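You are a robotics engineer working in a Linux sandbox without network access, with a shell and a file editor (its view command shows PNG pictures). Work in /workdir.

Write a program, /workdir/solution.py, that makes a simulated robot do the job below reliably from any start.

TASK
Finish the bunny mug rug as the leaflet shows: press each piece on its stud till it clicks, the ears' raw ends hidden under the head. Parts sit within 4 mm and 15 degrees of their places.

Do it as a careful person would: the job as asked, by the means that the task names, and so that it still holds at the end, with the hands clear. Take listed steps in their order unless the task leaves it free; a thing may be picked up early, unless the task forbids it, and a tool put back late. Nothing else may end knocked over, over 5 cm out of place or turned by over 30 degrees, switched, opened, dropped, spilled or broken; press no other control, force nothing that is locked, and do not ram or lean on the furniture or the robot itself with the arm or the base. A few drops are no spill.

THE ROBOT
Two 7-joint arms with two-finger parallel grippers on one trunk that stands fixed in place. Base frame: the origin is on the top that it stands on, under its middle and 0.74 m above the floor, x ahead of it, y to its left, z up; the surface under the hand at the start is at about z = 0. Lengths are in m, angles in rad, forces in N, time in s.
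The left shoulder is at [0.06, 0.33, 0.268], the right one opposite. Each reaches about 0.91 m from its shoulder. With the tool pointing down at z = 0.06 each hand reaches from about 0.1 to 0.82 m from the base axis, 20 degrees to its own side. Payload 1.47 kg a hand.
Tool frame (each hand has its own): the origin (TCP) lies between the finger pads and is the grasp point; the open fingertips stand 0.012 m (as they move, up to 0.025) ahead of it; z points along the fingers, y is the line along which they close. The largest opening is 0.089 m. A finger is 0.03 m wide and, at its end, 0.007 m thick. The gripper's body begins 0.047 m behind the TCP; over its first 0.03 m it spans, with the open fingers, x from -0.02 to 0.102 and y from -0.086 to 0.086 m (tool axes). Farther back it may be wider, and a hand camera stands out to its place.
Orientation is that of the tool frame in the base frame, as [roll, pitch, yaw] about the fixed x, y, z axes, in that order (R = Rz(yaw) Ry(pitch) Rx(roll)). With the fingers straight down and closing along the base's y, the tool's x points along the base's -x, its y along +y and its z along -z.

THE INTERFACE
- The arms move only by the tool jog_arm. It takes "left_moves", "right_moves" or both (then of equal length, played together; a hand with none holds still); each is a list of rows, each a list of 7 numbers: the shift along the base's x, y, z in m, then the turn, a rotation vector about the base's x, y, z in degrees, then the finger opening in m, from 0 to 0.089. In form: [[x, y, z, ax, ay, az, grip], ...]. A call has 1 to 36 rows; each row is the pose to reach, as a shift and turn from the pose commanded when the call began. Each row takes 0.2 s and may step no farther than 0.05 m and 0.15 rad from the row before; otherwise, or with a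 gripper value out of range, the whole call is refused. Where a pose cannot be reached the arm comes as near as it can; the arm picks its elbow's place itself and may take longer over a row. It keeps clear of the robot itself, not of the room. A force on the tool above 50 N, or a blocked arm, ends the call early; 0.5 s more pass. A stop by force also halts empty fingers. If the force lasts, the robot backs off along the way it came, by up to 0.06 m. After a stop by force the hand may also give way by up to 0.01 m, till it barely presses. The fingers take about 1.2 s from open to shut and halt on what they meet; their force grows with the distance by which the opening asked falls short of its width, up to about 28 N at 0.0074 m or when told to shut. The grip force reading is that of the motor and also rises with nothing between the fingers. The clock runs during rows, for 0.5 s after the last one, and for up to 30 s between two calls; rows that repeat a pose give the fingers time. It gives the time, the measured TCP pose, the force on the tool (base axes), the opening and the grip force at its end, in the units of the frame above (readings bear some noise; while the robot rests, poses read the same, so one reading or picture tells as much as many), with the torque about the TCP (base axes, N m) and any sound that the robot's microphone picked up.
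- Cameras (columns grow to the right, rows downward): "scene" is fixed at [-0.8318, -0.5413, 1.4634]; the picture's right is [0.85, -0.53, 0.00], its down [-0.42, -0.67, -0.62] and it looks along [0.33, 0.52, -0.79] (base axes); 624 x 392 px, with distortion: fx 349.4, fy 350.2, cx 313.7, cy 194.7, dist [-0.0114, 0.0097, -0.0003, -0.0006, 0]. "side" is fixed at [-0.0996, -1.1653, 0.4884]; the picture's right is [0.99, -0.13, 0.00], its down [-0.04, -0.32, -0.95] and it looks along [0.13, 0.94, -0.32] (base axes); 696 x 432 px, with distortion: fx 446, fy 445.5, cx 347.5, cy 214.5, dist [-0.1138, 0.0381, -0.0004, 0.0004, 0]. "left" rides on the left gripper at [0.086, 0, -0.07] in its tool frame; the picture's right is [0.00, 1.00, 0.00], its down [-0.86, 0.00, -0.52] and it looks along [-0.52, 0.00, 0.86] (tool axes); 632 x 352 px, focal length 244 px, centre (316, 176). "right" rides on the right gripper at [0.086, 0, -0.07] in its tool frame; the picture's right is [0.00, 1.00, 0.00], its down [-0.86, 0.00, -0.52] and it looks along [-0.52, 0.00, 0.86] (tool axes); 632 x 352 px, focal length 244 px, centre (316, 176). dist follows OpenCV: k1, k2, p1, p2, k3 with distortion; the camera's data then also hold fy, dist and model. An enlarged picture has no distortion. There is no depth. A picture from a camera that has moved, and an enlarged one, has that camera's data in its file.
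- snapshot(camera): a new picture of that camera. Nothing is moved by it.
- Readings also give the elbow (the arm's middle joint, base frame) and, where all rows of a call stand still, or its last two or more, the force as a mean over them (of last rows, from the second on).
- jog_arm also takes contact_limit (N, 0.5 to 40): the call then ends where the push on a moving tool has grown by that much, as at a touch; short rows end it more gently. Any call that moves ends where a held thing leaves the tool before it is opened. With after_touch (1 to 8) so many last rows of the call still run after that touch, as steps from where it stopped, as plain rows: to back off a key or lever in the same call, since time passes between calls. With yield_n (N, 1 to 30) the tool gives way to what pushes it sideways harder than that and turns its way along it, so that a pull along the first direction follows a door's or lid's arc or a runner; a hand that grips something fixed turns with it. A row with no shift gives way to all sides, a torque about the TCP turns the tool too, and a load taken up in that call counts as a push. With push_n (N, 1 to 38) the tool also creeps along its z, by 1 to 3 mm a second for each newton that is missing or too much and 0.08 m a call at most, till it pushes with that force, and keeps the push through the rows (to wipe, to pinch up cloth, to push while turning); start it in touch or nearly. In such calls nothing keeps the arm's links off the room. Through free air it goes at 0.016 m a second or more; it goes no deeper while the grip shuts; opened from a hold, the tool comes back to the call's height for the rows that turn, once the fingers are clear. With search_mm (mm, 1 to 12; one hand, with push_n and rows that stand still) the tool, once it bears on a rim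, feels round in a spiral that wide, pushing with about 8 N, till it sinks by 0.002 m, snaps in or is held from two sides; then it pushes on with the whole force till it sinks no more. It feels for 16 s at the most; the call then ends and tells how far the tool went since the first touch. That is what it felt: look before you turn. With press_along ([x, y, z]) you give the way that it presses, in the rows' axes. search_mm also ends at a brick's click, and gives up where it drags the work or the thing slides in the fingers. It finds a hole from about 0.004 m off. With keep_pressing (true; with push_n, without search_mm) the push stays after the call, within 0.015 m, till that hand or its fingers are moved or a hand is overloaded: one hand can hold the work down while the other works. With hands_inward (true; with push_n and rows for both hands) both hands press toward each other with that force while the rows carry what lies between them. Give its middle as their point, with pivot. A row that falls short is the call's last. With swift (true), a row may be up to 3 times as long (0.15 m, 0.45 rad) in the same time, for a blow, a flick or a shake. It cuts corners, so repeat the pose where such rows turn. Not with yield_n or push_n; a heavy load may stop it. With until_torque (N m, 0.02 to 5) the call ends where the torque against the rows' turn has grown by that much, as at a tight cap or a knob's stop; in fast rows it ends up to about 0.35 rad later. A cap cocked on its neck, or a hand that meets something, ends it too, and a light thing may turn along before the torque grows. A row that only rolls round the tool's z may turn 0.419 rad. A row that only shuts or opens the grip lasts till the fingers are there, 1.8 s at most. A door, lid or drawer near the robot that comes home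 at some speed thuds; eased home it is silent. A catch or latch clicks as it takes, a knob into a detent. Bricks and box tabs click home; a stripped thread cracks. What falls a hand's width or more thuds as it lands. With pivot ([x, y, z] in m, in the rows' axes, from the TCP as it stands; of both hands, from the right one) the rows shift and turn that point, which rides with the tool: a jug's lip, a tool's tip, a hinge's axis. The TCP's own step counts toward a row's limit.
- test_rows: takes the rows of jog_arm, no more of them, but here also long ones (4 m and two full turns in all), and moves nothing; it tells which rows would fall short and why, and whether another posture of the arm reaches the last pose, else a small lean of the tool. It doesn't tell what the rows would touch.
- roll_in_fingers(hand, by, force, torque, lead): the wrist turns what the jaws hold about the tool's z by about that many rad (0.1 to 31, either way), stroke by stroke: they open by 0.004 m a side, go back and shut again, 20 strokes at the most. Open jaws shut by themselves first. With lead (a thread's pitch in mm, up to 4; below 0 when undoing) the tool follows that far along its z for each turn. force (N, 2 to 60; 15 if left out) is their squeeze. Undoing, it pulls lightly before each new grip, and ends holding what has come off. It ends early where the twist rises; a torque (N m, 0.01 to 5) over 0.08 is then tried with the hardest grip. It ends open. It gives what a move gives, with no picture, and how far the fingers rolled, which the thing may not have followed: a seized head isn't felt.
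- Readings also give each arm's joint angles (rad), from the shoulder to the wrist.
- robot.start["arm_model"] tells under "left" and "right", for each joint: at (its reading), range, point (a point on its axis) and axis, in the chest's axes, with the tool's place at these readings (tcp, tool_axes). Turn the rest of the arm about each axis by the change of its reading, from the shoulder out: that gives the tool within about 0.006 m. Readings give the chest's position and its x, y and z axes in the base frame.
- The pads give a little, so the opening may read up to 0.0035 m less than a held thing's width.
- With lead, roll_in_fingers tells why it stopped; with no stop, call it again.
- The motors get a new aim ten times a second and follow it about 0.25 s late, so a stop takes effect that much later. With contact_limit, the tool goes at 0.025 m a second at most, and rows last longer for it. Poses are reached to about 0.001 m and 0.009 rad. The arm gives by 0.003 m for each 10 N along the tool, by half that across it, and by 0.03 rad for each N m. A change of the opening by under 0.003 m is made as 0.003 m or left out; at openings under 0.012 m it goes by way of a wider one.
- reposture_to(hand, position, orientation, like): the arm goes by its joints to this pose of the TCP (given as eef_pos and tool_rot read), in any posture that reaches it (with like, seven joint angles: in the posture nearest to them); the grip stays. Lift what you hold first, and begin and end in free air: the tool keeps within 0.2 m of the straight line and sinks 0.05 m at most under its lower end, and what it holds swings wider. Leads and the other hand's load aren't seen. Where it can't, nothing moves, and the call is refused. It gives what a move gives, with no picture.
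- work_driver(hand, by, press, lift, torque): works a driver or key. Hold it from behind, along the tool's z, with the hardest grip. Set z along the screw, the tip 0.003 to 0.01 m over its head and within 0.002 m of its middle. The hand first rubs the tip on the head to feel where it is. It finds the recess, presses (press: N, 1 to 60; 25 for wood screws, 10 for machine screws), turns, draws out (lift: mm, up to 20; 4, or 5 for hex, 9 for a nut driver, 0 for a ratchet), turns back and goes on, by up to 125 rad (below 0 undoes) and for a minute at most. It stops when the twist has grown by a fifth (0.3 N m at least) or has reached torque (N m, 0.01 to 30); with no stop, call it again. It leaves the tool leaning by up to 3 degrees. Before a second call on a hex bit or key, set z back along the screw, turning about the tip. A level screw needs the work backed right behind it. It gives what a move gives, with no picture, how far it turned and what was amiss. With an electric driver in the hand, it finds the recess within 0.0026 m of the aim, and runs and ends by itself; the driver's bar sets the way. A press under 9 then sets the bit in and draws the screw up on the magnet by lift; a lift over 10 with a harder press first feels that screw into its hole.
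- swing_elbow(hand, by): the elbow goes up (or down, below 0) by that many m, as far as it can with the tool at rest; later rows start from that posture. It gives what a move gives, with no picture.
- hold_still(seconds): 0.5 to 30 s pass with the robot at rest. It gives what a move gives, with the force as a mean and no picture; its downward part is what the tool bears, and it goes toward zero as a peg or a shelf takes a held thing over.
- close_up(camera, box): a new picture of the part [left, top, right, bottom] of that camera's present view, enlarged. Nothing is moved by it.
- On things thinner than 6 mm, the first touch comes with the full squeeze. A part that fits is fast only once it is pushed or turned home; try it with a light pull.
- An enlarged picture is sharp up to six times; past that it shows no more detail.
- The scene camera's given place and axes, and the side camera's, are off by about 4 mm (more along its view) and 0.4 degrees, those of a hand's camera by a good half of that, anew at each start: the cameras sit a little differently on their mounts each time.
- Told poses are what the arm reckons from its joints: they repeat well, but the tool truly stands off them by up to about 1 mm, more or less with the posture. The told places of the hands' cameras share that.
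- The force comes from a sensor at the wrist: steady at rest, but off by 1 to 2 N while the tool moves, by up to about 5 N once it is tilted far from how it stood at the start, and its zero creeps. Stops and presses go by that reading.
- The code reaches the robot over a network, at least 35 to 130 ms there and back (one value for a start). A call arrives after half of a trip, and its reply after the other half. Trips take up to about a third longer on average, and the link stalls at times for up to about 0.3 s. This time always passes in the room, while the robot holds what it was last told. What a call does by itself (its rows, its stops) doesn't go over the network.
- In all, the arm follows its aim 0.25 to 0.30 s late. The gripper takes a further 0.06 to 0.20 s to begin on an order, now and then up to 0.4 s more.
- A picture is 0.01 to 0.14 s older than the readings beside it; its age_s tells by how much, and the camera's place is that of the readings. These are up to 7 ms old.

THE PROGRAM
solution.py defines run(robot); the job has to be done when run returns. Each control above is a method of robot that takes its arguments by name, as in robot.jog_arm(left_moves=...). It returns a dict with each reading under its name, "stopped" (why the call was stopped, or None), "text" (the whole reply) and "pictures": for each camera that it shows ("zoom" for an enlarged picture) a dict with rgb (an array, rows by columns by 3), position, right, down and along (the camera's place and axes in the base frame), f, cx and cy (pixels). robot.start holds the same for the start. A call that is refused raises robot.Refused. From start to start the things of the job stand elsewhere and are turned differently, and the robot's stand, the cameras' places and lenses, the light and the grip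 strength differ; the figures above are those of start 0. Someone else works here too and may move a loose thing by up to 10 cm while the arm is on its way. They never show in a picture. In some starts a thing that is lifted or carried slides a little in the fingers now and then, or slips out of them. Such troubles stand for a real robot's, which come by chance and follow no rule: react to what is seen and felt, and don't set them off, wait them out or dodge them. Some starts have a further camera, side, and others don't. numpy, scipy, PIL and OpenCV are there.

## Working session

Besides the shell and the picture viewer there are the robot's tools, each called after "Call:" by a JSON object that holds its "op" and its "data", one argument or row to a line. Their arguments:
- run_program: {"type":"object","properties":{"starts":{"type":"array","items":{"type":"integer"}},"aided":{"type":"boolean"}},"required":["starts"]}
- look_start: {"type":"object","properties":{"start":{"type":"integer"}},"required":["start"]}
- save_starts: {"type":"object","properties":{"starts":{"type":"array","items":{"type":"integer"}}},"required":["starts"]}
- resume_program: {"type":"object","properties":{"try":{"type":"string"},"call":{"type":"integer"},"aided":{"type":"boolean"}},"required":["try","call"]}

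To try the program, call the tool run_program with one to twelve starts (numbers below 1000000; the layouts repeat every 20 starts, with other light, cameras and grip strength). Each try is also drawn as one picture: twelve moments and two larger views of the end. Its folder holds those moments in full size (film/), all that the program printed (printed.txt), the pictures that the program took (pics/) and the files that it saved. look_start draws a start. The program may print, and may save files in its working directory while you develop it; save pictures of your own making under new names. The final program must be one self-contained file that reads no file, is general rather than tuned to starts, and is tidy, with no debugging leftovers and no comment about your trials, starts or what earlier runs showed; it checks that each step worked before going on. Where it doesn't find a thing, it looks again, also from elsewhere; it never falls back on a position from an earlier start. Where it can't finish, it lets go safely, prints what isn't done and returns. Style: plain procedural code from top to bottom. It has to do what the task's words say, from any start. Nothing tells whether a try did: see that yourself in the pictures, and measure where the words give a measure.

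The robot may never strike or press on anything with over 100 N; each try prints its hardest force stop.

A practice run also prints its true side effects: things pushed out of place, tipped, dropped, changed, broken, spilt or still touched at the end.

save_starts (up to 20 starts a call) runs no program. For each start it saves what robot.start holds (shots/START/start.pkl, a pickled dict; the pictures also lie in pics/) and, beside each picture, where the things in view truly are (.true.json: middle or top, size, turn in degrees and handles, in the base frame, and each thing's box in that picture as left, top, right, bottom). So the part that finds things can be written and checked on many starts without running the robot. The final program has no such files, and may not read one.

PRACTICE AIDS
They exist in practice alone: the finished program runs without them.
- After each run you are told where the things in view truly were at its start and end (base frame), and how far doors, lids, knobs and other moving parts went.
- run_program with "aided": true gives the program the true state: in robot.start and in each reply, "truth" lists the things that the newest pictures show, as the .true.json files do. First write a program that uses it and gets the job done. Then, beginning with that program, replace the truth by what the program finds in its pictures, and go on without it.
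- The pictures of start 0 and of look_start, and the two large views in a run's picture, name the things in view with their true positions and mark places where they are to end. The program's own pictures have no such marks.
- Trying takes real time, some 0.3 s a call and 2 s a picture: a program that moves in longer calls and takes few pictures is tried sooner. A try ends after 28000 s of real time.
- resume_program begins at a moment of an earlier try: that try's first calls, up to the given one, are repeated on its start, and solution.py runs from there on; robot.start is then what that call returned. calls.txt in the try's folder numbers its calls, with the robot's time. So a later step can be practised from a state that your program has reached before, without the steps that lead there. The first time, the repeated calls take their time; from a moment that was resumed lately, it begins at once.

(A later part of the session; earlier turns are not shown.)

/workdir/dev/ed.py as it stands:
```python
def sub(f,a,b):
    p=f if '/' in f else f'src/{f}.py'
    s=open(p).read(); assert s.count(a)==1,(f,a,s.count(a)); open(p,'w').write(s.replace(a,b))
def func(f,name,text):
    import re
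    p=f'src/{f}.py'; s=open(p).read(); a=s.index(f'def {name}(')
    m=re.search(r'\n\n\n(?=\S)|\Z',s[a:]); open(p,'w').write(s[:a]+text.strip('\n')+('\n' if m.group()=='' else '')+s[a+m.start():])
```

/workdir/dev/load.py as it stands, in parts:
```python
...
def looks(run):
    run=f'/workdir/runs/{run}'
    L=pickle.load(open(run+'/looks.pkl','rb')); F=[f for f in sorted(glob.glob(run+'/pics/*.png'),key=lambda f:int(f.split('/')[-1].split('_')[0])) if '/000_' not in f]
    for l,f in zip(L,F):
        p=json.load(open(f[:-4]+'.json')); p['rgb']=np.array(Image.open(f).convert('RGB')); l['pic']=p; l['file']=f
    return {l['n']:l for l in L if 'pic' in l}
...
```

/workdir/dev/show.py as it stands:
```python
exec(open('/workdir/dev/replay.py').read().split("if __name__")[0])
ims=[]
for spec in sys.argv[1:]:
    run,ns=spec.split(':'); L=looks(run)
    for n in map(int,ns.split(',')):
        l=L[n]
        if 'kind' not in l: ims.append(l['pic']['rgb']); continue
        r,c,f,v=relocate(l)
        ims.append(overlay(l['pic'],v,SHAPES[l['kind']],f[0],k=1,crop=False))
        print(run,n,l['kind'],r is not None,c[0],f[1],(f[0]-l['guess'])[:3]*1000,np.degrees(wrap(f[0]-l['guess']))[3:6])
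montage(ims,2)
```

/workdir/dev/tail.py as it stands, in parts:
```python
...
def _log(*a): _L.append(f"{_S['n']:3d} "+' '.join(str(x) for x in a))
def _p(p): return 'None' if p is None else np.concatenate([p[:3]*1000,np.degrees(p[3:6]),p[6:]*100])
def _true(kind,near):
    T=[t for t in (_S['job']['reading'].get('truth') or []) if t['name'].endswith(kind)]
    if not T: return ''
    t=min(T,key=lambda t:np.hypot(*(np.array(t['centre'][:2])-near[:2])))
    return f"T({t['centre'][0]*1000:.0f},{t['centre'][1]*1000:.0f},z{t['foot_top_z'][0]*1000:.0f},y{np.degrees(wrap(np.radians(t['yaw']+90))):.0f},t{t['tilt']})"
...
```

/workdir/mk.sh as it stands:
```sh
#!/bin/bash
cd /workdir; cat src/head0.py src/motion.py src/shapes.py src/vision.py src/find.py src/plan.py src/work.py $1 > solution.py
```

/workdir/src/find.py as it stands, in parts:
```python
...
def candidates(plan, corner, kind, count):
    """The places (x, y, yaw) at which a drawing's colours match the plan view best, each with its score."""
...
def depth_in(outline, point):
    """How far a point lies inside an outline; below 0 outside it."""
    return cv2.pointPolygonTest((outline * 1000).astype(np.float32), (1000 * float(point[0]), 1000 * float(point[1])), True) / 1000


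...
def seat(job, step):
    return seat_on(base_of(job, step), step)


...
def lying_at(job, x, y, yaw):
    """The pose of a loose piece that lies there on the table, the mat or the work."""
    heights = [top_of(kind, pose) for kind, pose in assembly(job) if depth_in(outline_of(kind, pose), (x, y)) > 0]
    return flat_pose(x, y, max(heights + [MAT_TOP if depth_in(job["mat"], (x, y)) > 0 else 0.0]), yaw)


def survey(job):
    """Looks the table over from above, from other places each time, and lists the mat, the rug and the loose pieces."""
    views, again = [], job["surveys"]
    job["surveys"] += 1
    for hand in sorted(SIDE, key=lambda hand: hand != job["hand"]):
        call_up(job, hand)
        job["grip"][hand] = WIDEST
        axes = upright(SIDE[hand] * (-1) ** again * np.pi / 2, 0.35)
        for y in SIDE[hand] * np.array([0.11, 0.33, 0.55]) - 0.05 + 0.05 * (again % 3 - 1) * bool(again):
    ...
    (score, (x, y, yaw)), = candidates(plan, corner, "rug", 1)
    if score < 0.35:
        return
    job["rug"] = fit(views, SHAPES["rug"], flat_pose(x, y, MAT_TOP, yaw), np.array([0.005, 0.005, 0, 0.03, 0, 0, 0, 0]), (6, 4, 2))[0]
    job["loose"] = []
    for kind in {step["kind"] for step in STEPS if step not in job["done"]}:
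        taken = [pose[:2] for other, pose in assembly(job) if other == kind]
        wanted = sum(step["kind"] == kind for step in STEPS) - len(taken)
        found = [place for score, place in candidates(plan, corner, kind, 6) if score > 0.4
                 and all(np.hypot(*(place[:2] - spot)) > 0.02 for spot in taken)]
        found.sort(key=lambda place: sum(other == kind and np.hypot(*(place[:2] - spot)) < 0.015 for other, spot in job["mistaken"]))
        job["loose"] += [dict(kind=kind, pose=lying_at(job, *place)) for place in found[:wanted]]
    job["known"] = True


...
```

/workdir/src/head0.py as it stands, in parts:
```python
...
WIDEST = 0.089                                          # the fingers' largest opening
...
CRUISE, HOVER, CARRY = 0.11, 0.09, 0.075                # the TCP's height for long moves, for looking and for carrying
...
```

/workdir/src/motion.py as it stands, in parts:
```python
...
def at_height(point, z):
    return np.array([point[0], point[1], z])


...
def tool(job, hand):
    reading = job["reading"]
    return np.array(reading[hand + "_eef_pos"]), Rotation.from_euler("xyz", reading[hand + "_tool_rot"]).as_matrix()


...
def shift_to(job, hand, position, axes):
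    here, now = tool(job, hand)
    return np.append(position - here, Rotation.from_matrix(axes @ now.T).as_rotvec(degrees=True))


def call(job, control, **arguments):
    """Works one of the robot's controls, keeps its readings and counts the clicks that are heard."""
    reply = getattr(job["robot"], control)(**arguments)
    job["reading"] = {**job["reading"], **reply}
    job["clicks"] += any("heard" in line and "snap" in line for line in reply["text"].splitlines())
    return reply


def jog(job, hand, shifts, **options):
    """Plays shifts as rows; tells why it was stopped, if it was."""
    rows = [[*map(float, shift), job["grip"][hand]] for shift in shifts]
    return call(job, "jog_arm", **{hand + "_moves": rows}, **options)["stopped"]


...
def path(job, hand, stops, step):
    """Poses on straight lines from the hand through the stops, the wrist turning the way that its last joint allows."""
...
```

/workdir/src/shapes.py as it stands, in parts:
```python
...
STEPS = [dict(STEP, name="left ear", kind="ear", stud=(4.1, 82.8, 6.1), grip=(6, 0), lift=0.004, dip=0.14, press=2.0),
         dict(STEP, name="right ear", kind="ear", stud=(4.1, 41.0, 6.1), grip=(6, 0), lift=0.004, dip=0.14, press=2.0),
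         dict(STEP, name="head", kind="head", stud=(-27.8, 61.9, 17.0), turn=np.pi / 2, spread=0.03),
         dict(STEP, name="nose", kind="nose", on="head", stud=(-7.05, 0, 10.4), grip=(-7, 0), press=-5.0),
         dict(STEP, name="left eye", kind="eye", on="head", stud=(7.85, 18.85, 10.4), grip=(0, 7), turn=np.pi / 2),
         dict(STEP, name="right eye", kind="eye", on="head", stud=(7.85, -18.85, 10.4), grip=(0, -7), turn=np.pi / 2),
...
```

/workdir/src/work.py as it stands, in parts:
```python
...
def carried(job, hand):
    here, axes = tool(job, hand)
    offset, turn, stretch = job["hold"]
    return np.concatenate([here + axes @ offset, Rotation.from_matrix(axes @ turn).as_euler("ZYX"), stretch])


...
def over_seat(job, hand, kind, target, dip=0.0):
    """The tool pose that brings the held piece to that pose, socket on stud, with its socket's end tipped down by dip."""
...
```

Call:
{"op": "run_program", "data": {
  "starts": [10,11,12,13,14,15],
  "aided": true
}}

```text
start 10: the program ran to its end; ended at 767 s after 473 calls; force stops 0; side effects: none; picture: runs/024_start10/film.png
truly, at the start (base frame, m): padded floral ear middle [0.534, 0.2, 0.008], turned 81.0 degrees; padded floral ear middle [0.417, -0.319, 0.008], turned 25.0 degrees; felt paw middle [0.531, -0.043, 0.008], turned -152.0 degrees; felt paw middle [0.327, -0.305, 0.008], turned -173.0 degrees; dotted bow middle [0.384, 0.225, 0.008], turned 147.0 degrees; felt carrot middle [0.398, -0.44, 0.008], turned 75.0 degrees; felt bunny head middle [0.212, 0.126, 0.01], turned -123.0 degrees; button eye middle [0.53, -0.366, 0.008], turned -25.0 degrees; button eye middle [0.538, -0.137, 0.008], turned -109.0 degrees; button nose middle [0.205, -0.297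, 0.008], turned 162.0 degrees; bunny mug rug middle [0.387, -0.08, 0.014], turned -90.0 degrees; teal class mat middle [0.382, -0.08, 0.002], turned -90.0 degrees; leaflet middle [0.677, -0.08, 0.133], turned -90.0 degrees
truly, at the end (base frame, m): padded floral ear middle [0.444, 0.002, 0.015], turned -91.0 degrees; padded floral ear middle [0.444, -0.039, 0.015], turned -90.0 degrees; felt paw middle [0.315, 0.028, 0.015], turned -89.0 degrees; felt paw middle [0.315, -0.064, 0.015], turned -90.0 degrees; dotted bow middle [0.315, -0.018, 0.015], turned 91.0 degrees; felt carrot middle [0.42, -0.092, 0.015], turned -89.0 degrees; felt bunny head middle [0.363, -0.018, 0.028], turned -90.0 degrees; button eye middle [0.371, -0.037, 0.036], turned -26.0 degrees; button eye middle [0.371, 0.001, 0.036], turned -110.0 degrees; button nose middle [0.356, -0.018, 0.036], turned -109.0 degrees; red fabric middle [0.314, -0.623, 0.021], its own corners [[0.376, -0.675, 0.014], [0.322, -0.529, 0.003], [0.314, -0.665, 0.045], [0.292, -0.782, 0.001]], 20% lying open
Every piece has clicked; all are in place.
calls 473 surveys 2 steps 14

start 11: the program ran to its end; ended at 780 s after 509 calls; force stops 0; side effects: none; picture: runs/024_start11/film.png
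truly, at the start (base frame, m): padded floral ear middle [0.208, 0.038, 0.008], turned -170.0 degrees; padded floral ear middle [0.496, -0.37, 0.008], turned 2.0 degrees; felt paw middle [0.465, 0.286, 0.008], turned -35.0 degrees; felt paw middle [0.256, -0.329, 0.008], turned -54.0 degrees; dotted bow middle [0.285, 0.129, 0.008], turned -113.0 degrees; felt carrot middle [0.385, -0.36, 0.008], turned 121.0 degrees; felt bunny head middle [0.324, 0.283, 0.01], turned -66.0 degrees; button eye middle [0.218, -0.245, 0.008], turned 1.0 degrees; button nose middle [0.198, -0.332, 0.008], turned -180.0 degrees; bunny mug rug middle [0.387, -0.08, 0.014], turned -90.0 degrees; teal class mat middle [0.382, -0.08, 0.002], turned -90.0 degrees; leaflet middle [0.677, -0.08, 0.133], turned -90.0 degrees
truly, at the end (base frame, m): padded floral ear middle [0.438, 0.004, 0.015], turned -91.0 degrees; padded floral ear middle [0.438, -0.037, 0.015], turned -90.0 degrees; felt paw middle [0.309, 0.03, 0.015], turned -91.0 degrees; felt paw middle [0.309, -0.062, 0.015], turned -89.0 degrees; dotted bow middle [0.309, -0.016, 0.015], turned -90.0 degrees; felt carrot middle [0.415, -0.09, 0.015], turned -90.0 degrees; felt bunny head middle [0.357, -0.016, 0.028], turned -90.0 degrees; button eye middle [0.365, 0.003, 0.036], turned 149.0 degrees; button eye middle [0.365, -0.035, 0.036], turned 88.0 degrees; button nose middle [0.35, -0.016, 0.036], turned -59.0 degrees; red fabric middle [0.314, -0.623, 0.021], its own corners [[0.376, -0.675, 0.014], [0.322, -0.529, 0.003], [0.314, -0.665, 0.045], [0.292, -0.782, 0.001]], 20% lying open
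Every piece has clicked; all are in place.
calls 509 surveys 2 steps 14

start 12: the program ran to its end; ended at 802 s after 523 calls; force stops 0; side effects: none; picture: runs/024_start12/film.png
truly, at the start (base frame, m): padded floral ear middle [0.254, 0.233, 0.008], turned -79.0 degrees; padded floral ear middle [0.51, -0.337, 0.008], turned -17.0 degrees; felt paw middle [0.545, 0.096, 0.008], turned 170.0 degrees; felt paw middle [0.262, -0.456, 0.008], turned 153.0 degrees; dotted bow middle [0.403, 0.287, 0.008], turned 150.0 degrees; felt carrot middle [0.396, -0.398, 0.008], turned 47.0 degrees; felt bunny head middle [0.178, 0.054, 0.009], turned 18.0 degrees; button eye middle [0.323, -0.465, 0.007], turned -2.0 degrees; button eye middle [0.361, -0.247, 0.008], turned 33.0 degrees; button nose middle [0.463, -0.451, 0.008], turned -111.0 degrees; bunny mug rug middle [0.387, -0.08, 0.014], turned -90.0 degrees; teal class mat middle [0.382, -0.08, 0.002], turned -90.0 degrees; leaflet middle [0.677, -0.08, 0.133], turned -90.0 degrees
truly, at the end (base frame, m): padded floral ear middle [0.44, 0.004, 0.015], turned -90.0 degrees; padded floral ear middle [0.44, -0.038, 0.015], turned -90.0 degrees; felt paw middle [0.312, 0.029, 0.015], turned -90.0 degrees; felt paw middle [0.311, -0.063, 0.015], turned -90.0 degrees; dotted bow middle [0.311, -0.017, 0.015], turned 90.0 degrees; felt carrot middle [0.417, -0.091, 0.015], turned -90.0 degrees; felt bunny head middle [0.359, -0.017, 0.028], turned -90.0 degrees; button eye middle [0.367, -0.036, 0.036], turned -1.0 degrees; button eye middle [0.367, 0.002, 0.036], turned 123.0 degrees; button nose middle [0.352, -0.017, 0.036], turned -21.0 degrees; red fabric middle [0.314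, -0.623, 0.021], its own corners [[0.376, -0.675, 0.014], [0.322, -0.529, 0.003], [0.314, -0.665, 0.045], [0.292, -0.782, 0.001]], 20% lying open
Every piece has clicked; all are in place.
calls 523 surveys 1 steps 16

start 13: the program ran to its end; ended at 660 s after 329 calls; force stops 0; side effects: none; picture: runs/024_start13/film.png
truly, at the start (base frame, m): padded floral ear middle [0.422, 0.152, 0.008], turned 6.0 degrees; padded floral ear middle [0.287, -0.468, 0.008], turned -25.0 degrees; felt paw middle [0.311, 0.086, 0.008], turned 168.0 degrees; felt paw middle [0.17, -0.222, 0.008], turned 150.0 degrees; dotted bow middle [0.498, 0.197, 0.008], turned -1.0 degrees; felt carrot middle [0.163, -0.456, 0.008], turned -124.0 degrees; felt bunny head middle [0.209, 0.179, 0.01], turned 107.0 degrees; button eye middle [0.185, -0.112, 0.008], turned 176.0 degrees; button nose middle [0.402, -0.494, 0.008], turned 53.0 degrees; bunny mug rug middle [0.337, -0.13, 0.014], turned -90.0 degrees; teal class mat middle [0.332, -0.13, 0.002], turned -90.0 degrees; leaflet middle [0.627, -0.13, 0.133], turned -90.0 degrees
truly, at the end (base frame, m): padded floral ear middle [0.388, -0.046, 0.015], turned -89.0 degrees; padded floral ear middle [0.388, -0.088, 0.015], turned -90.0 degrees; felt paw middle [0.311, 0.085, 0.008], turned 169.0 degrees; felt paw middle [0.17, -0.222, 0.008], turned 150.0 degrees; dotted bow middle [0.498, 0.197, 0.008], turned -1.0 degrees; felt carrot middle [0.163, -0.456, 0.008], turned -124.0 degrees; felt bunny head middle [0.29, 0.054, 0.017], turned 154.0 degrees; button eye middle [0.185, -0.112, 0.008], turned 176.0 degrees; button nose middle [0.402, -0.494, 0.008], turned 53.0 degrees; red fabric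 middle [0.264, -0.673, 0.021], its own corners [[0.326, -0.725, 0.014], [0.272, -0.579, 0.003], [0.265, -0.715, 0.045], [0.242, -0.832, 0.001]], 20% lying open
Not done: head, nose, left eye, right eye, left paw, right paw, carrot, bow
calls 329 surveys 4 steps 10

start 14: the program ran to its end; ended at 912 s after 566 calls; force stops 0; side effects: none; picture: runs/024_start14/film.png
truly, at the start (base frame, m): padded floral ear middle [0.2, -0.106, 0.008], turned 145.0 degrees; padded floral ear middle [0.506, -0.307, 0.008], turned 172.0 degrees; felt paw middle [0.426, 0.334, 0.008], turned 169.0 degrees; felt paw middle [0.33, -0.352, 0.008], turned -125.0 degrees; dotted bow middle [0.25, 0.29, 0.008], turned 139.0 degrees; felt carrot middle [0.239, -0.348, 0.008], turned -89.0 degrees; felt bunny head middle [0.511, 0.242, 0.01], turned 68.0 degrees; button eye middle [0.551, -0.171, 0.008], turned -72.0 degrees; button eye middle [0.245, -0.291, 0.008], turned 36.0 degrees; button nose middle [0.344, -0.258, 0.008], turned 40.0 degrees; bunny mug rug middle [0.387, -0.03, 0.014], turned -90.0 degrees; teal class mat middle [0.382, -0.03, 0.002], turned -90.0 degrees; leaflet middle [0.681, -0.02, 0.133], turned -90.0 degrees
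truly, at the end (base frame, m): padded floral ear middle [0.445, 0.055, 0.015], turned -92.0 degrees; padded floral ear middle [0.445, 0.015, 0.015], turned -89.0 degrees; felt paw middle [0.316, 0.082, 0.015], turned -90.0 degrees; felt paw middle [0.316, -0.01, 0.015], turned -90.0 degrees; dotted bow middle [0.316, 0.036, 0.015], turned -91.0 degrees; felt carrot middle [0.422, -0.039, 0.015], turned -90.0 degrees; felt bunny head middle [0.364, 0.035, 0.028], turned -89.0 degrees; button eye middle [0.372, 0.054, 0.036], turned -72.0 degrees; button eye middle [0.373, 0.016, 0.036], turned 122.0 degrees; button nose middle [0.357, 0.035, 0.036], turned 130.0 degrees; red fabric middle [0.314, -0.573, 0.021], its own corners [[0.376, -0.625, 0.014], [0.322, -0.479, 0.003], [0.314, -0.615, 0.045], [0.292, -0.732, 0.001]], 20% lying open
Every piece has clicked; all are in place.
calls 566 surveys 2 steps 16

start 15: the program ran to its end; ended at 830 s after 534 calls; force stops 0; side effects: none; picture: runs/024_start15/film.png
truly, at the start (base frame, m): padded floral ear middle [0.487, 0.297, 0.008], turned 87.0 degrees; padded floral ear middle [0.436, -0.156, 0.008], turned 152.0 degrees; felt paw middle [0.25, 0.355, 0.008], turned -17.0 degrees; felt paw middle [0.238, -0.093, 0.008], turned 32.0 degrees; dotted bow middle [0.312, 0.35, 0.008], turned 14.0 degrees; felt carrot middle [0.232, 0.006, 0.008], turned -160.0 degrees; felt bunny head middle [0.214, 0.211, 0.01], turned -10.0 degrees; button eye middle [0.477, -0.251, 0.008], turned -159.0 degrees; button eye middle [0.396, -0.337, 0.005], turned -95.0 degrees; button nose middle [0.344, -0.228, 0.008], turned 144.0 degrees; leaflet middle [0.677, 0.07, 0.133], turned -90.0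 degrees; bunny mug rug middle [0.387, 0.07, 0.014], turned -90.0 degrees; teal class mat middle [0.382, 0.07, 0.002], turned -90.0 degrees
truly, at the end (base frame, m): padded floral ear middle [0.447, 0.153, 0.015], turned -90.0 degrees; padded floral ear middle [0.447, 0.11, 0.015], turned -91.0 degrees; felt paw middle [0.319, 0.179, 0.015], turned -91.0 degrees; felt paw middle [0.318, 0.087, 0.015], turned -93.0 degrees; dotted bow middle [0.318, 0.133, 0.015], turned 90.0 degrees; felt carrot middle [0.423, 0.058, 0.015], turned -92.0 degrees; felt bunny head middle [0.366, 0.132, 0.028], turned -90.0 degrees; button eye middle [0.374, 0.151, 0.036], turned -160.0 degrees; button eye middle [0.374, 0.113, 0.036], turned -95.0 degrees; button nose middle [0.359, 0.132, 0.036], turned -124.0 degrees; red fabric middle [0.314, -0.473, 0.021], its own corners [[0.376, -0.525, 0.014], [0.322, -0.379, 0.003], [0.314, -0.515, 0.045], [0.292, -0.632, 0.001]], 20% lying open
Every piece has clicked; all are in place.
calls 534 surveys 1 steps 16
```

```bash
cd /workdir; ./odd 024_start1{0,1,2,3,4,5} | grep -v "changed by as much"
```

```text
== 024_start10
[left ear] 52 grasp left SHIFT r0.446 wrist22 lean-0.00 W28.6
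[left ear] 63 put down [529.5 201.8 3. -159.6]
[nose] 185 grasp right SHIFT r0.149 wrist2 lean-0.42 W15.3
[nose] 196 put down [260.4 -293.6 3. -0.2]
[left eye] 223 ! reposture_to [] [-0.346, -0.642, 0.26, 2.381, 0.155, 1.391, -0.166]
[left paw] 271 grasp right SHIFT r0.552 wrist57 lean-0.00 W31.7
[left paw] 277 pick False F[0.1 0.5 -0.1] w21.6 g0.0
[left paw] 281 locate paw LOW s0.25 [531.6 -42.9 3. 298.6] T(529,-110,z3,y-57,t0)
[left paw] 281 approach None
[left paw] 301 ! reposture_to [] [-0.353, -0.648, 0.264, 2.382, 0.161, 1.391, -0.173]
[left paw] 310 SURVEY True  carrot(398,-440) paw(328,-306) paw(530,-112) bow(384,226)
== 024_start11
[right ear] 91 see ear [-2.2 1. -0.2 0.2 -0.9 0.] @ [440 -38 47 -1] m 61 T(437,-38,z46,y0,t0)
[right ear] 97 put down [438.1 113.3 3. -0.6]
[nose] 193 grasp right SHIFT r0.139 wrist0 lean-0.42 W15.3
[nose] 203 put down [258.7 -382.5 3. 0.]
[nose] 217 see nose [1. 2.1 -0.1 0. -0.1 -0.] @ [349 -17 47 0] m 81 T(350,-17,z47,y31,t0)
[right eye] 277 pick False F[0. 0.1 0.1] w3.1 g0.1
[right eye] 285 locate eye None @ [216 -247 3 0] s0.32 m 0 T(268,-195,z3,y88,t0)
[right eye] 285 approach None
[right eye] 312 SURVEY True  bow(285,127) paw(464,286) paw(256,-326) eye(270,-192) carrot(384,-358)
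[left paw] 375 lower left [0.3 -0.4 6.4] F[0.4 -0.5 1.6] w25.2 g15.2
[right paw] 417 see paw [-1.8 -0. -0. 0.1 -0.9 0.4] @ [311 -63 9 0] m 85 T(310,-64,z11,y0,t0)
[carrot] 438 see carrot [0.9 2.4 -0.1 0.1 -0.3 0.] @ [416 -91 47 0] m 77 T(415,-90,z47,y0,t0)
[carrot] 449 see carrot [-2.3 0.2 0.5 -0.3 -0. -0.1] @ [417 -90 9 0] m 80 T(415,-91,z11,y0,t0)
== 024_start12
[left ear] 56 pick False F[-0.1 0.4 0.2] w28.8 g0.0
[head] 153 grasp right SHIFT r0.403 wrist-70 lean-0.00 W63.4
[head] 163 put down [228.4 96.9 3. 108.2]
[nose] 211 grasp right SHIFT r0.421 wrist-73 lean-0.00 W15.3
[nose] 222 put down [468.7 -428. 3. -0.]
[right eye] 279 grasp right SHIFT r0.296 wrist117 lean-0.00 W13.4
[right eye] 291 put down [317.8 -428.6 3. -0.]
[right paw] 362 grasp right SHIFT r0.238 wrist-85 lean-0.00 W29.8
[right paw] 374 put down [259.1 -428.6 3. -116.7]
[carrot] 428 lower left [0.4 -0.1 6.6] F[0.3 -0.2 0.1] w18.7 g14.8
[carrot] 434 put down [528.9 -97.5 3. -90.]
== 024_start13
[left ear] 42 ! reposture_to [] [-0.347, -0.648, 0.258, 2.382, 0.159, 1.391, -0.169]
[left ear] 62 see ear [-2.2 0.4 -0.3 -0.1 -0.7 -0.] @ [388 -46 46 1] m 71 T(386,-46,z46,y0,t0)
[left ear] 68 put down [415.4 60.7 3. 0.4]
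[right ear] 118 see ear [-7.7 -0.4 -0.2 0.5 0.9 -0.2] @ [389 -88 46 1] m 77 T(381,-89,z45,y1,t1)
[right ear] 125 put down [415.4 61.1 3. 1.4]
[head] 170 pick False F[0.2 0.4 -0.7] w48.8 g0.0
[head] 205 ! stopped in row 13 (left hand): the held thing left the tool []
[head] 234 SURVEY True  carrot(164,-456) paw(171,-223) paw(176,-679) eye(186,-114) eye(271,-174) nose(400,-494) head(156,-661) bow(498,198)
[head] 238 locate head None @ [156 -661 0 207] s0.54 m 3 T(299,64,z2,y-116,t17)
[head] 238 approach None
[head] 265 SURVEY True  carrot(165,-456) paw(171,-223) paw(176,-678) eye(186,-114) eye(271,-174) nose(400,-494) head(345,-706) bow(496,197)
[head] 272 locate head None @ [345 -706 0 45] s0.45 m 0 T(299,64,z2,y-116,t17)
[head] 272 approach None
[head] 292 ! reposture_to [] [-0.354, -0.644, 0.264, 2.381, 0.161, 1.393, -0.168]
[head] 301 SURVEY True  carrot(165,-456) paw(169,-223) paw(322,65) eye(186,-114) eye(271,-175) nose(402,-492) head(297,65) bow(498,197)
[head] 304 locate head [-2.5 1.6 0. -6.9 1.6 -2.8] @ [297 65 3 248] s0.53 m 39 T(299,64,z2,y-116,t17)
[head] 304 grasp left SHIFT r0.353 wrist19 lean-0.00 W59.2
[head] 310 pick False F[-0.2 0.1 0.1] w49.2 g0.0
[head] 319 locate head [-4.4 -4.4 0.1 2.6 8.7 0.1] @ [295 67 3 241] s0.75 m 42 T(294,59,z3,y-116,t15)
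[head] 319 grasp right SHIFT r0.455 wrist-86 lean-0.00 W59.2
[head] 325 pick False F[0.2 0.1 -0.2] w48.8 g0.1
== 024_start14
[left ear] 53 grasp right SHIFT r0.266 wrist-3 lean-0.00 W39.0
[left ear] 65 put down [228.9 -110. 3. -95.2]
[head] 165 see head [-2.5 -1.5 -0. 0. 0.2 -0.2] @ [360 34 50 0] m 80 T(359,33,z49,y0,t0)
[nose] 199 see nose [-2.1 0.8 -0. 0. -0.1 -0.] @ [351 34 48 0] m 73 T(350,35,z47,y-140,t1)
[nose] 205 put down [243.6 39. 3. 0.1]
[right eye] 272 see eye [0.6 -4.7 0. 0. 0. 0.] @ [245 -290 3 0] m 57 T(245,-291,z3,y126,t0)
[right eye] 279 see eye [-0.8 0.9 -0. 0. -0. -0.] @ [366 15 47 0] m 40 T(365,20,z45,y125,t0)
[right eye] 282 see eye [-0.2 6.2 -0.1 0. 0. -0.] @ [369 17 44 1] m 57 T(369,21,z42,y125,t0)
[right eye] 288 TRAVEL FAILED right [363.2 134.6 58.8] [-89.9 -0.1] [-1.2 10.2 -16.4 -0.1 -0.1 0.] [3.061, -1.328, -1.609, 1.808, -1.346, 1.478, 0.141]
[right eye] 291 lower left [4. -8.7 32.7] F[0. -0.4 0.6] w13.7 g27.1
[right eye] 293 put down [367. 136.1 3. 0.]
[right eye] 297 ! reposture_to [] [-0.344, -0.646, 0.255, 2.382, 0.157, 1.388, -0.169]
[left paw] 350 see paw [-1.8 0.8 -0. 0.1 -0.9 -0.] @ [311 81 47 0] m 89 T(310,82,z47,y0,t0)
[right paw] 400 see paw [-0.3 1.8 -0. -0.4 -0.6 0.3] @ [313 -12 11 0] m 87 T(313,-10,z11,y-1,t0)
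[carrot] 416 pick False F[-0.2 -0.9 0.3] w15.1 g0.0
[carrot] 420 locate carrot None @ [238 -347 3 1] s0.27 m 5 T(313,-345,z3,y-3,t0)
[carrot] 420 approach None
[carrot] 440 ! reposture_to [] [-0.351, -0.644, 0.262, 2.379, 0.157, 1.395, -0.168]
[carrot] 449 SURVEY True  bow(248,290) carrot(314,-344)
[bow] 507 see bow [-2.5 0.1 -0. 0.1 -0.3 0.] @ [314 36 46 -1] m 91 T(312,37,z46,y-1,t1)
[bow] 514 put down [242. 42. 3. -0.6]
[bow] 551 ! reposture_to [] [-0.351, -0.642, 0.264, 2.379, 0.155, 1.395, -0.166]
== 024_start15
[left ear] 62 see ear [-1.2 -2.6 -0.4 -0. -0.3 0.1] @ [440 152 47 0] m 67 T(439,150,z47,y0,t0)
[right ear] 90 pick False F[-0.4 -0.2 0.] w28.4 g0.1
[right ear] 127 see ear [-0.4 2. -0.2 -0.2 -0.4 0.] @ [441 111 47 0] m 65 T(442,112,z46,y0,t0)
[head] 168 see head [0.1 -2.8 -0.1 -0. 0.1 -0.2] @ [361 133 49 -1] m 77 T(362,133,z49,y-1,t1)
[head] 175 put down [226.4 127.6 3. -0.6]
[nose] 224 see nose [-2.3 -0.5 -0. 0. -0.1 -0.] @ [353 131 48 0] m 74 T(353,133,z48,y-36,t0)
[nose] 231 put down [241.5 127.6 3. 0.]
[right eye] 293 grasp right SHIFT r0.335 wrist91 lean-0.00 W13.4
[right eye] 304 put down [392.4 -277.3 3. 0.]
[left paw] 354 see paw [0.3 -1.9 -0. 0.1 -0.3 0.1] @ [313 177 46 0] m 82 T(314,177,z46,y0,t1)
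[right paw] 388 see paw [-0.2 -2.9 0. -0. -0. 0.2] @ [315 86 46 -1] m 75 T(315,86,z47,y-2,t0)
[right paw] 394 lower left [0. -0.5 5.7] F[0. 1. 1.] w25.2 g13.0
[carrot] 422 see carrot [-2.4 0. -0. -0. -0.6 -0.] @ [421 57 46 0] m 70 T(419,60,z46,y-1,t0)
[carrot] 428 put down [421.2 -112.2 3. -0.3]
[bow] 476 see bow [-2.2 0.2 -0.1 0.1 -0.4 0.] @ [316 131 45 0] m 83 T(313,133,z45,y179,t0)
[bow] 481 lower left [-0.1 -0.3 5.8] F[0.1 0.5 0.7] w47.6 g23.9
[bow] 483 put down [241.3 127.7 3. 0.2]
[bow] 491 see bow [0.5 -2. -0. 0.3 -0.1 -0.] @ [241 127 3 0] m 75 T(241,127,z3,y-180,t0)
```

```bash
cd /workdir && ./lg 024_start13 160 330 | cut -c1-190; python3 dev/show.py 024_start13:304,319
```

```text
160 ! None ['heard: snap']
161 press [4, 12, 16, 21, -1]
161 press_home True
161 -> True t 279.0
161 STEP head
165 locate head [1.8 -1.5 0.2 -0.7 0.4 0.4] @ [207 180 3 198] s0.85 m 91 T(209,179,z3,y-163,t0)
165 grasp right fits r0.530 wrist-146 lean-0.00 W59.2
167 lower left [0.3 0.7 0.3] F[-0.1 0.1 -0.3] w68.8 g0.0
170 pick False F[0.2 0.4 -0.7] w48.8 g0.0
170 -> False t 293.9
170 STEP head
190 cal left True [334.9 -130.1 3.5 0.9] [-0.7 -1.1 3.8 3.5 2.8 -5.6] 90
194 locate head [7.2 -57.2 0.2 -0.6 -0.3 -0.7] @ [209 179 3 197] s0.51 m 93 T(216,122,z3,y-164,t0)
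198 locate head [-0.3 -1.3 0.6 -0.1 0.4 0.1] @ [216 122 3 197] s0.82 m 90 T(216,122,z3,y-164,t0)
198 grasp left fits r0.261 wrist-20 lean-0.00 W59.2
200 lower left [-0.3] F[0. -0.1 0.2] w68.8 g0.0
202 see head [-1.1 -0.5 -0. 0. 0.1 0.8] @ [216 120 3 -163] m 84 T(215,121,z3,y-164,t0)
204 pick True F[-0.2 0. -0.1] w50.7 g4.5
205 ! stopped in row 13 (left hand): the held thing left the tool; the commanded pose is now the measured one []
208 -> False t 368.0
234 SURVEY True rug [335. -129.2 3. 0.8] mat [148.5 -509.5] [516. 249.5] carrot(164,-456) paw(171,-223) paw(176,-679) eye(186,-114) eye(271,-174) nose(400,-494) head(156,
234 STEP head
238 locate head None @ [156 -661 0 207] s0.54 m 3 T(299,64,z2,y-116,t17)
238 approach None
238 -> False t 438.2
265 SURVEY True rug [334.5 -129. 3. 0.8] mat [146.9 -511.1] [517.2 251.2] carrot(165,-456) paw(171,-223) paw(176,-678) eye(186,-114) eye(271,-174) nose(400,-494) head(345
265 STEP head
272 locate head None @ [345 -706 0 45] s0.45 m 0 T(299,64,z2,y-116,t17)
272 approach None
272 -> False t 525.5
292 ! reposture_to [] [-0.354, -0.644, 0.264, 2.381, 0.161, 1.393, -0.168]
301 SURVEY True rug [334.6 -129.5 3. 0.8] mat [148.5 -509.5] [516. 249.5] carrot(165,-456) paw(169,-223) paw(322,65) eye(186,-114) eye(271,-175) nose(402,-492) head(297,6
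301 STEP head
304 locate head [-2.5 1.6 0. -6.9 1.6 -2.8] @ [297 65 3 248] s0.53 m 39 T(299,64,z2,y-116,t17)
304 grasp left SHIFT r0.353 wrist19 lean-0.00 W59.2
307 lower left [0.5 -0.5 4.1] F[-0.9 0.3 2.2] w69.2 g0.8
309 ! stopped in row 3 (left hand): the held thing left the tool; the commanded pose is now the measured one []
310 pick False F[-0.2 0.1 0.1] w49.2 g0.0
310 -> False t 620.4
310 STEP head
319 locate head [-4.4 -4.4 0.1 2.6 8.7 0.1] @ [295 67 3 241] s0.75 m 42 T(294,59,z3,y-116,t15)
319 grasp right SHIFT r0.455 wrist-86 lean-0.00 W59.2
322 lower left [1. 0.6 3.9] F[-0.2 -0.3 1.4] w68.8 g0.1
324 ! stopped in row 3 (right hand): the held thing left the tool; the commanded pose is now the measured one []
325 pick False F[0.2 0.1 -0.2] w48.8 g0.1
325 -> False t 649.7
024_start13 304 head True 0.5326835138177184 0.39708269443822575 [-2.47  1.57  0.04] [-6.9   1.63 -2.76]
024_start13 319 head True 0.7504657537622247 0.42674915358773563 [-4.36 -4.43  0.06] [2.61 8.73 0.14]
```

View /workdir/dev/v.png

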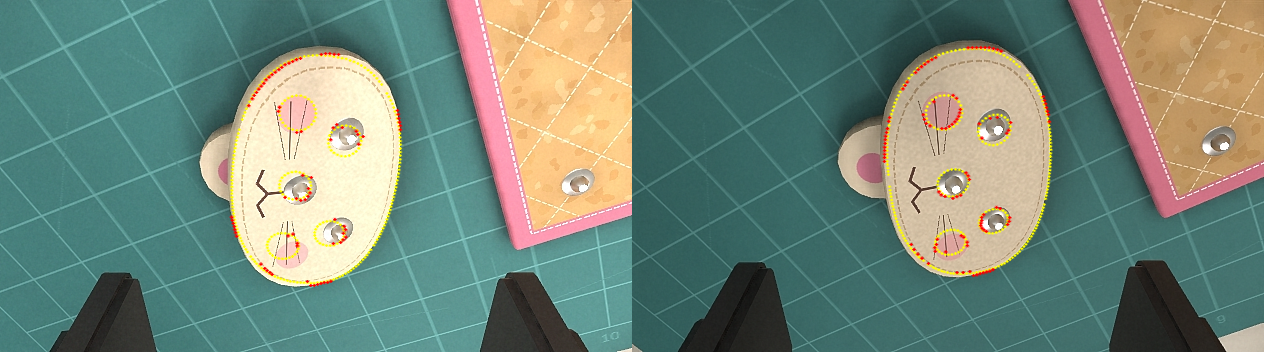

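```bash
cd /workdir && grep -H "left the tool" runs/*/log.txt | sed 's/; the commanded.*//; s/runs.//; s/.log.txt//' | grep -v "row [4567] " | cut -c1-110 | head -40; sed -n 200,208p runs/024_start13/calls.txt; python3 - <<'E'
import pickle
L=pickle.load(open('/workdir/runs/024_start13/looks.pkl','rb'))
for l in L:
    if l['n'] in(304,319):
        for t in l['truth']: print(l['n'],{k:v for k,v in t.items() if k!='box'})
        break
E
```

```text
018_start0:299    ! stopped in row 1 (right hand): the held thing left the tool
021_start1: 61    ! stopped in row 9 (left hand): the held thing left the tool
022_start3:416    ! stopped in row 13 (right hand): the held thing left the tool
022_start4:197    ! stopped in row 1 (right hand): the held thing left the tool
022_start4:362    ! stopped in row 8 (right hand): the held thing left the tool
024_start13:205    ! stopped in row 13 (left hand): the held thing left the tool
024_start13:309    ! stopped in row 3 (left hand): the held thing left the tool
024_start13:324    ! stopped in row 3 (right hand): the held thing left the tool
200 355.5 s jog_arm
201 357.3 s jog_arm
202 357.5 s close_up
203 359.1 s jog_arm
204 360.1 s jog_arm
205 363.2 s jog_arm
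206 364.1 s swing_elbow
207 368.0 s jog_arm
208 368.1 s close_up
304 {'name': 'padded floral ear', 'centre': [0.388, -0.046, 0.015], 'size': [0.039, 0.122, 0.01], 'yaw': -89.0, 'tilt': 0, 'foot_top_z': [0.01, 0.02]}
304 {'name': 'padded floral ear', 'centre': [0.388, -0.088, 0.015], 'size': [0.039, 0.122, 0.01], 'yaw': -90.0, 'tilt': 0, 'foot_top_z': [0.01, 0.02]}
304 {'name': 'felt paw', 'centre': [0.311, 0.086, 0.008], 'size': [0.03, 0.034, 0.01], 'yaw': 168.0, 'tilt': 0, 'foot_top_z': [0.003, 0.014]}
304 {'name': 'felt paw', 'centre': [0.17, -0.222, 0.008], 'size': [0.03, 0.034, 0.01], 'yaw': 150.0, 'tilt': 0, 'foot_top_z': [0.003, 0.014]}
304 {'name': 'dotted bow', 'centre': [0.498, 0.197, 0.008], 'size': [0.048, 0.023, 0.01], 'yaw': -1.0, 'tilt': 0, 'foot_top_z': [0.003, 0.014]}
304 {'name': 'felt carrot', 'centre': [0.163, -0.456, 0.008], 'size': [0.025, 0.073, 0.01], 'yaw': -124.0, 'tilt': 0, 'foot_top_z': [0.003, 0.014]}
304 {'name': 'felt bunny head', 'centre': [0.299, 0.064, 0.019], 'size': [0.09, 0.06, 0.014], 'yaw': 154.0, 'tilt': 17, 'foot_top_z': [0.002, 0.035]}
304 {'name': 'button eye', 'centre': [0.185, -0.112, 0.008], 'size': [0.014, 0.014, 0.01], 'yaw': 176.0, 'tilt': 0, 'foot_top_z': [0.003, 0.013]}
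304 {'name': 'button nose', 'centre': [0.402, -0.494, 0.008], 'size': [0.016, 0.016, 0.01], 'yaw': 53.0, 'tilt': 0, 'foot_top_z': [0.003, 0.013]}
304 {'name': 'bunny mug rug', 'centre': [0.335, -0.129, 0.014], 'size': [0.27, 0.2, 0.022], 'yaw': -90.0, 'tilt': 0, 'foot_top_z': [0.003, 0.025]}
304 {'name': 'teal class mat', 'centre': [0.332, -0.13, 0.002], 'size': [0.76, 0.37, 0.003], 'yaw': -90.0, 'tilt': 0, 'foot_top_z': [0.0, 0.003]}
304 {'name': 'red fabric', 'centre': [0.264, -0.673, 0.021], 'corners': [[0.2, -0.769, 0.015], [0.282, -0.816, 0.004], [0.316, -0.573, 0.015], [0.264, -0.56, 0.013]], 'top_z': 0.066, 'own_corners': [[0.326, -0.725, 0.014], [0.272, -0.579, 0.003], [0.265, -0.715, 0.045], [0.242, -0.832, 0.001]], 'lies_open': 0.2}
304 {'name': 'leaflet', 'centre': [0.627, -0.13, 0.133], 'size': [0.42, 0.193, 0.265], 'yaw': -90.0, 'tilt': 0, 'foot_top_z': [0.0, 0.265]}
304 {'name': 'pin block', 'centre': [0.21, 0.105, -0.277], 'size': [0.14, 0.09, 0.018], 'yaw': 90.0, 'tilt': 0, 'foot_top_z': [-0.286, -0.268]}
304 {'name': 'stepped thread stand', 'centre': [0.285, -0.13, -0.264], 'size': [0.236, 0.136, 0.044], 'yaw': 90.0, 'tilt': 0, 'foot_top_z': [-0.286, -0.242]}
304 {'name': 'grey class mat', 'centre': [0.29, -0.13, -0.287], 'size': [0.76, 0.37, 0.003], 'yaw': 90.0, 'tilt': 0, 'foot_top_z': [-0.289, -0.286]}
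```

View /workdir/runs/024_start13/film.png

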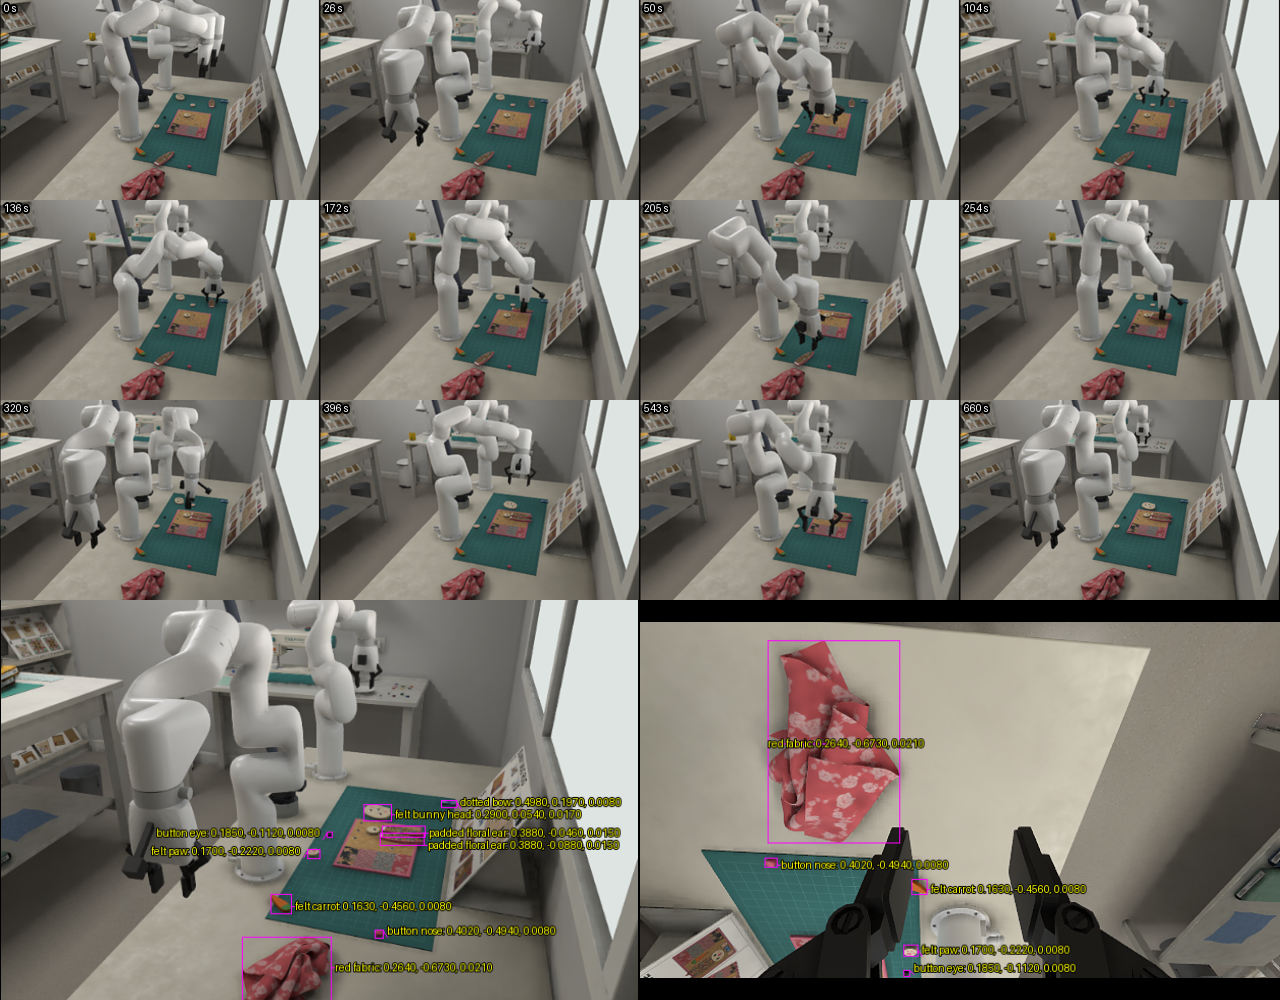

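```bash
cd /workdir && python3 - <<'E'
exec(open('dev/ed.py').read())
sub('find','''        found = [place for score, place in candidates(plan, corner, kind, 6) if score > 0.4
                 and all(np.hypot(*(place[:2] - spot)) > 0.02 for spot in taken)]
        found.sort(key=lambda place: sum(other == kind and np.hypot(*(place[:2] - spot)) < 0.015 for other, spot in job["mistaken"]))
        job["loose"] += [dict(kind=kind, pose=lying_at(job, *place)) for place in found[:wanted]]
''','''        found = [(belief(job, kind, score, place), place) for score, place in candidates(plan, corner, kind, 8)
                 if score > 0.3 and all(np.hypot(*(place[:2] - spot)) > 0.02 for spot in taken)]
        found.sort(key=lambda option: -option[0])
        job["loose"] += [dict(kind=kind, pose=lying_at(job, *place)) for _, place in found[:wanted]]
''')
sub('find','''def survey(job):''','''def belief(job, kind, score, place):
    """A find counts for less the farther it lies off the mat, and the more often a closer look there has shown nothing."""
    letdowns = sum(other == kind and np.hypot(*(place[:2] - spot)) < 0.015 for other, spot in job["mistaken"])
    return score + 3 * min(depth_in(job["mat"], place) + 0.02, 0) - 0.25 * letdowns


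def survey(job):''')
E
cat > dev/droptail.py <<'E'


# ---- drop test: lets go of each piece in mid-carry
_rng=np.random.default_rng()
_D=dict(armed=False,count={},max=2)
_sos=set_on_stud
def set_on_stud(job,step,piece,grasp):
    if _D['count'].get(step['name'],0)>=_D['max']: return _sos(job,step,piece,grasp)
    _D['count'][step['name']]=_D['count'].get(step['name'],0)+1
    hand=grasp['hand']; position,axes=over_seat(job,hand,step['kind'],seat(job,step))
    here,now=tool(job,hand)
    enter,leave=(np.array([np.clip(p[0],0.30,job['leaflet']-0.11),p[1],CARRY]) for p in(here,position))
    poses=path(job,hand,((enter,now),(leave,axes),(at_height(position,CARRY),axes)),0.035)[:33]
    k=int(_rng.integers(0,len(poses)))
    poses=(poses+poses[-1:]*3)[:k+3]
    g=job['grip'][hand]
    rows=[[*map(float,shift_to(job,hand,*p)),g if i<k else min(g+0.03,WIDEST)] for i,p in enumerate(poses)]
    call(job,'jog_arm',**{hand+'_moves':rows})
    p=carried(job,hand)
    jog(job,hand,np.zeros((5,6)))
    call(job,'snapshot',camera='scene')
    _log('DROP',step['kind'],_p(p)[:4].round(),'rug',_p(job['rug'])[:2].round(),_true(step['kind'],p))
    _S['pics'].append(dict(n=_S['n'],hand=hand,tool=tool(job,hand),w=0,mount=np.zeros(6),truth=job['reading'].get('truth')))
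    return False
_ds=do_step
def do_step(job,step):
    if step['on']=='head' and STEPS[2] not in job['done']: return True
    if not _ds(job,step): _log('GAVE UP',step['name']); print('gave up',step['name'])
    return True
def inspect(job): return []
TRIES=9
E
cat dev/tail.py dev/droptail.py > dev/tail_drop.py; ./mk.sh dev/tail_drop.py
```

```text
(no output)
```

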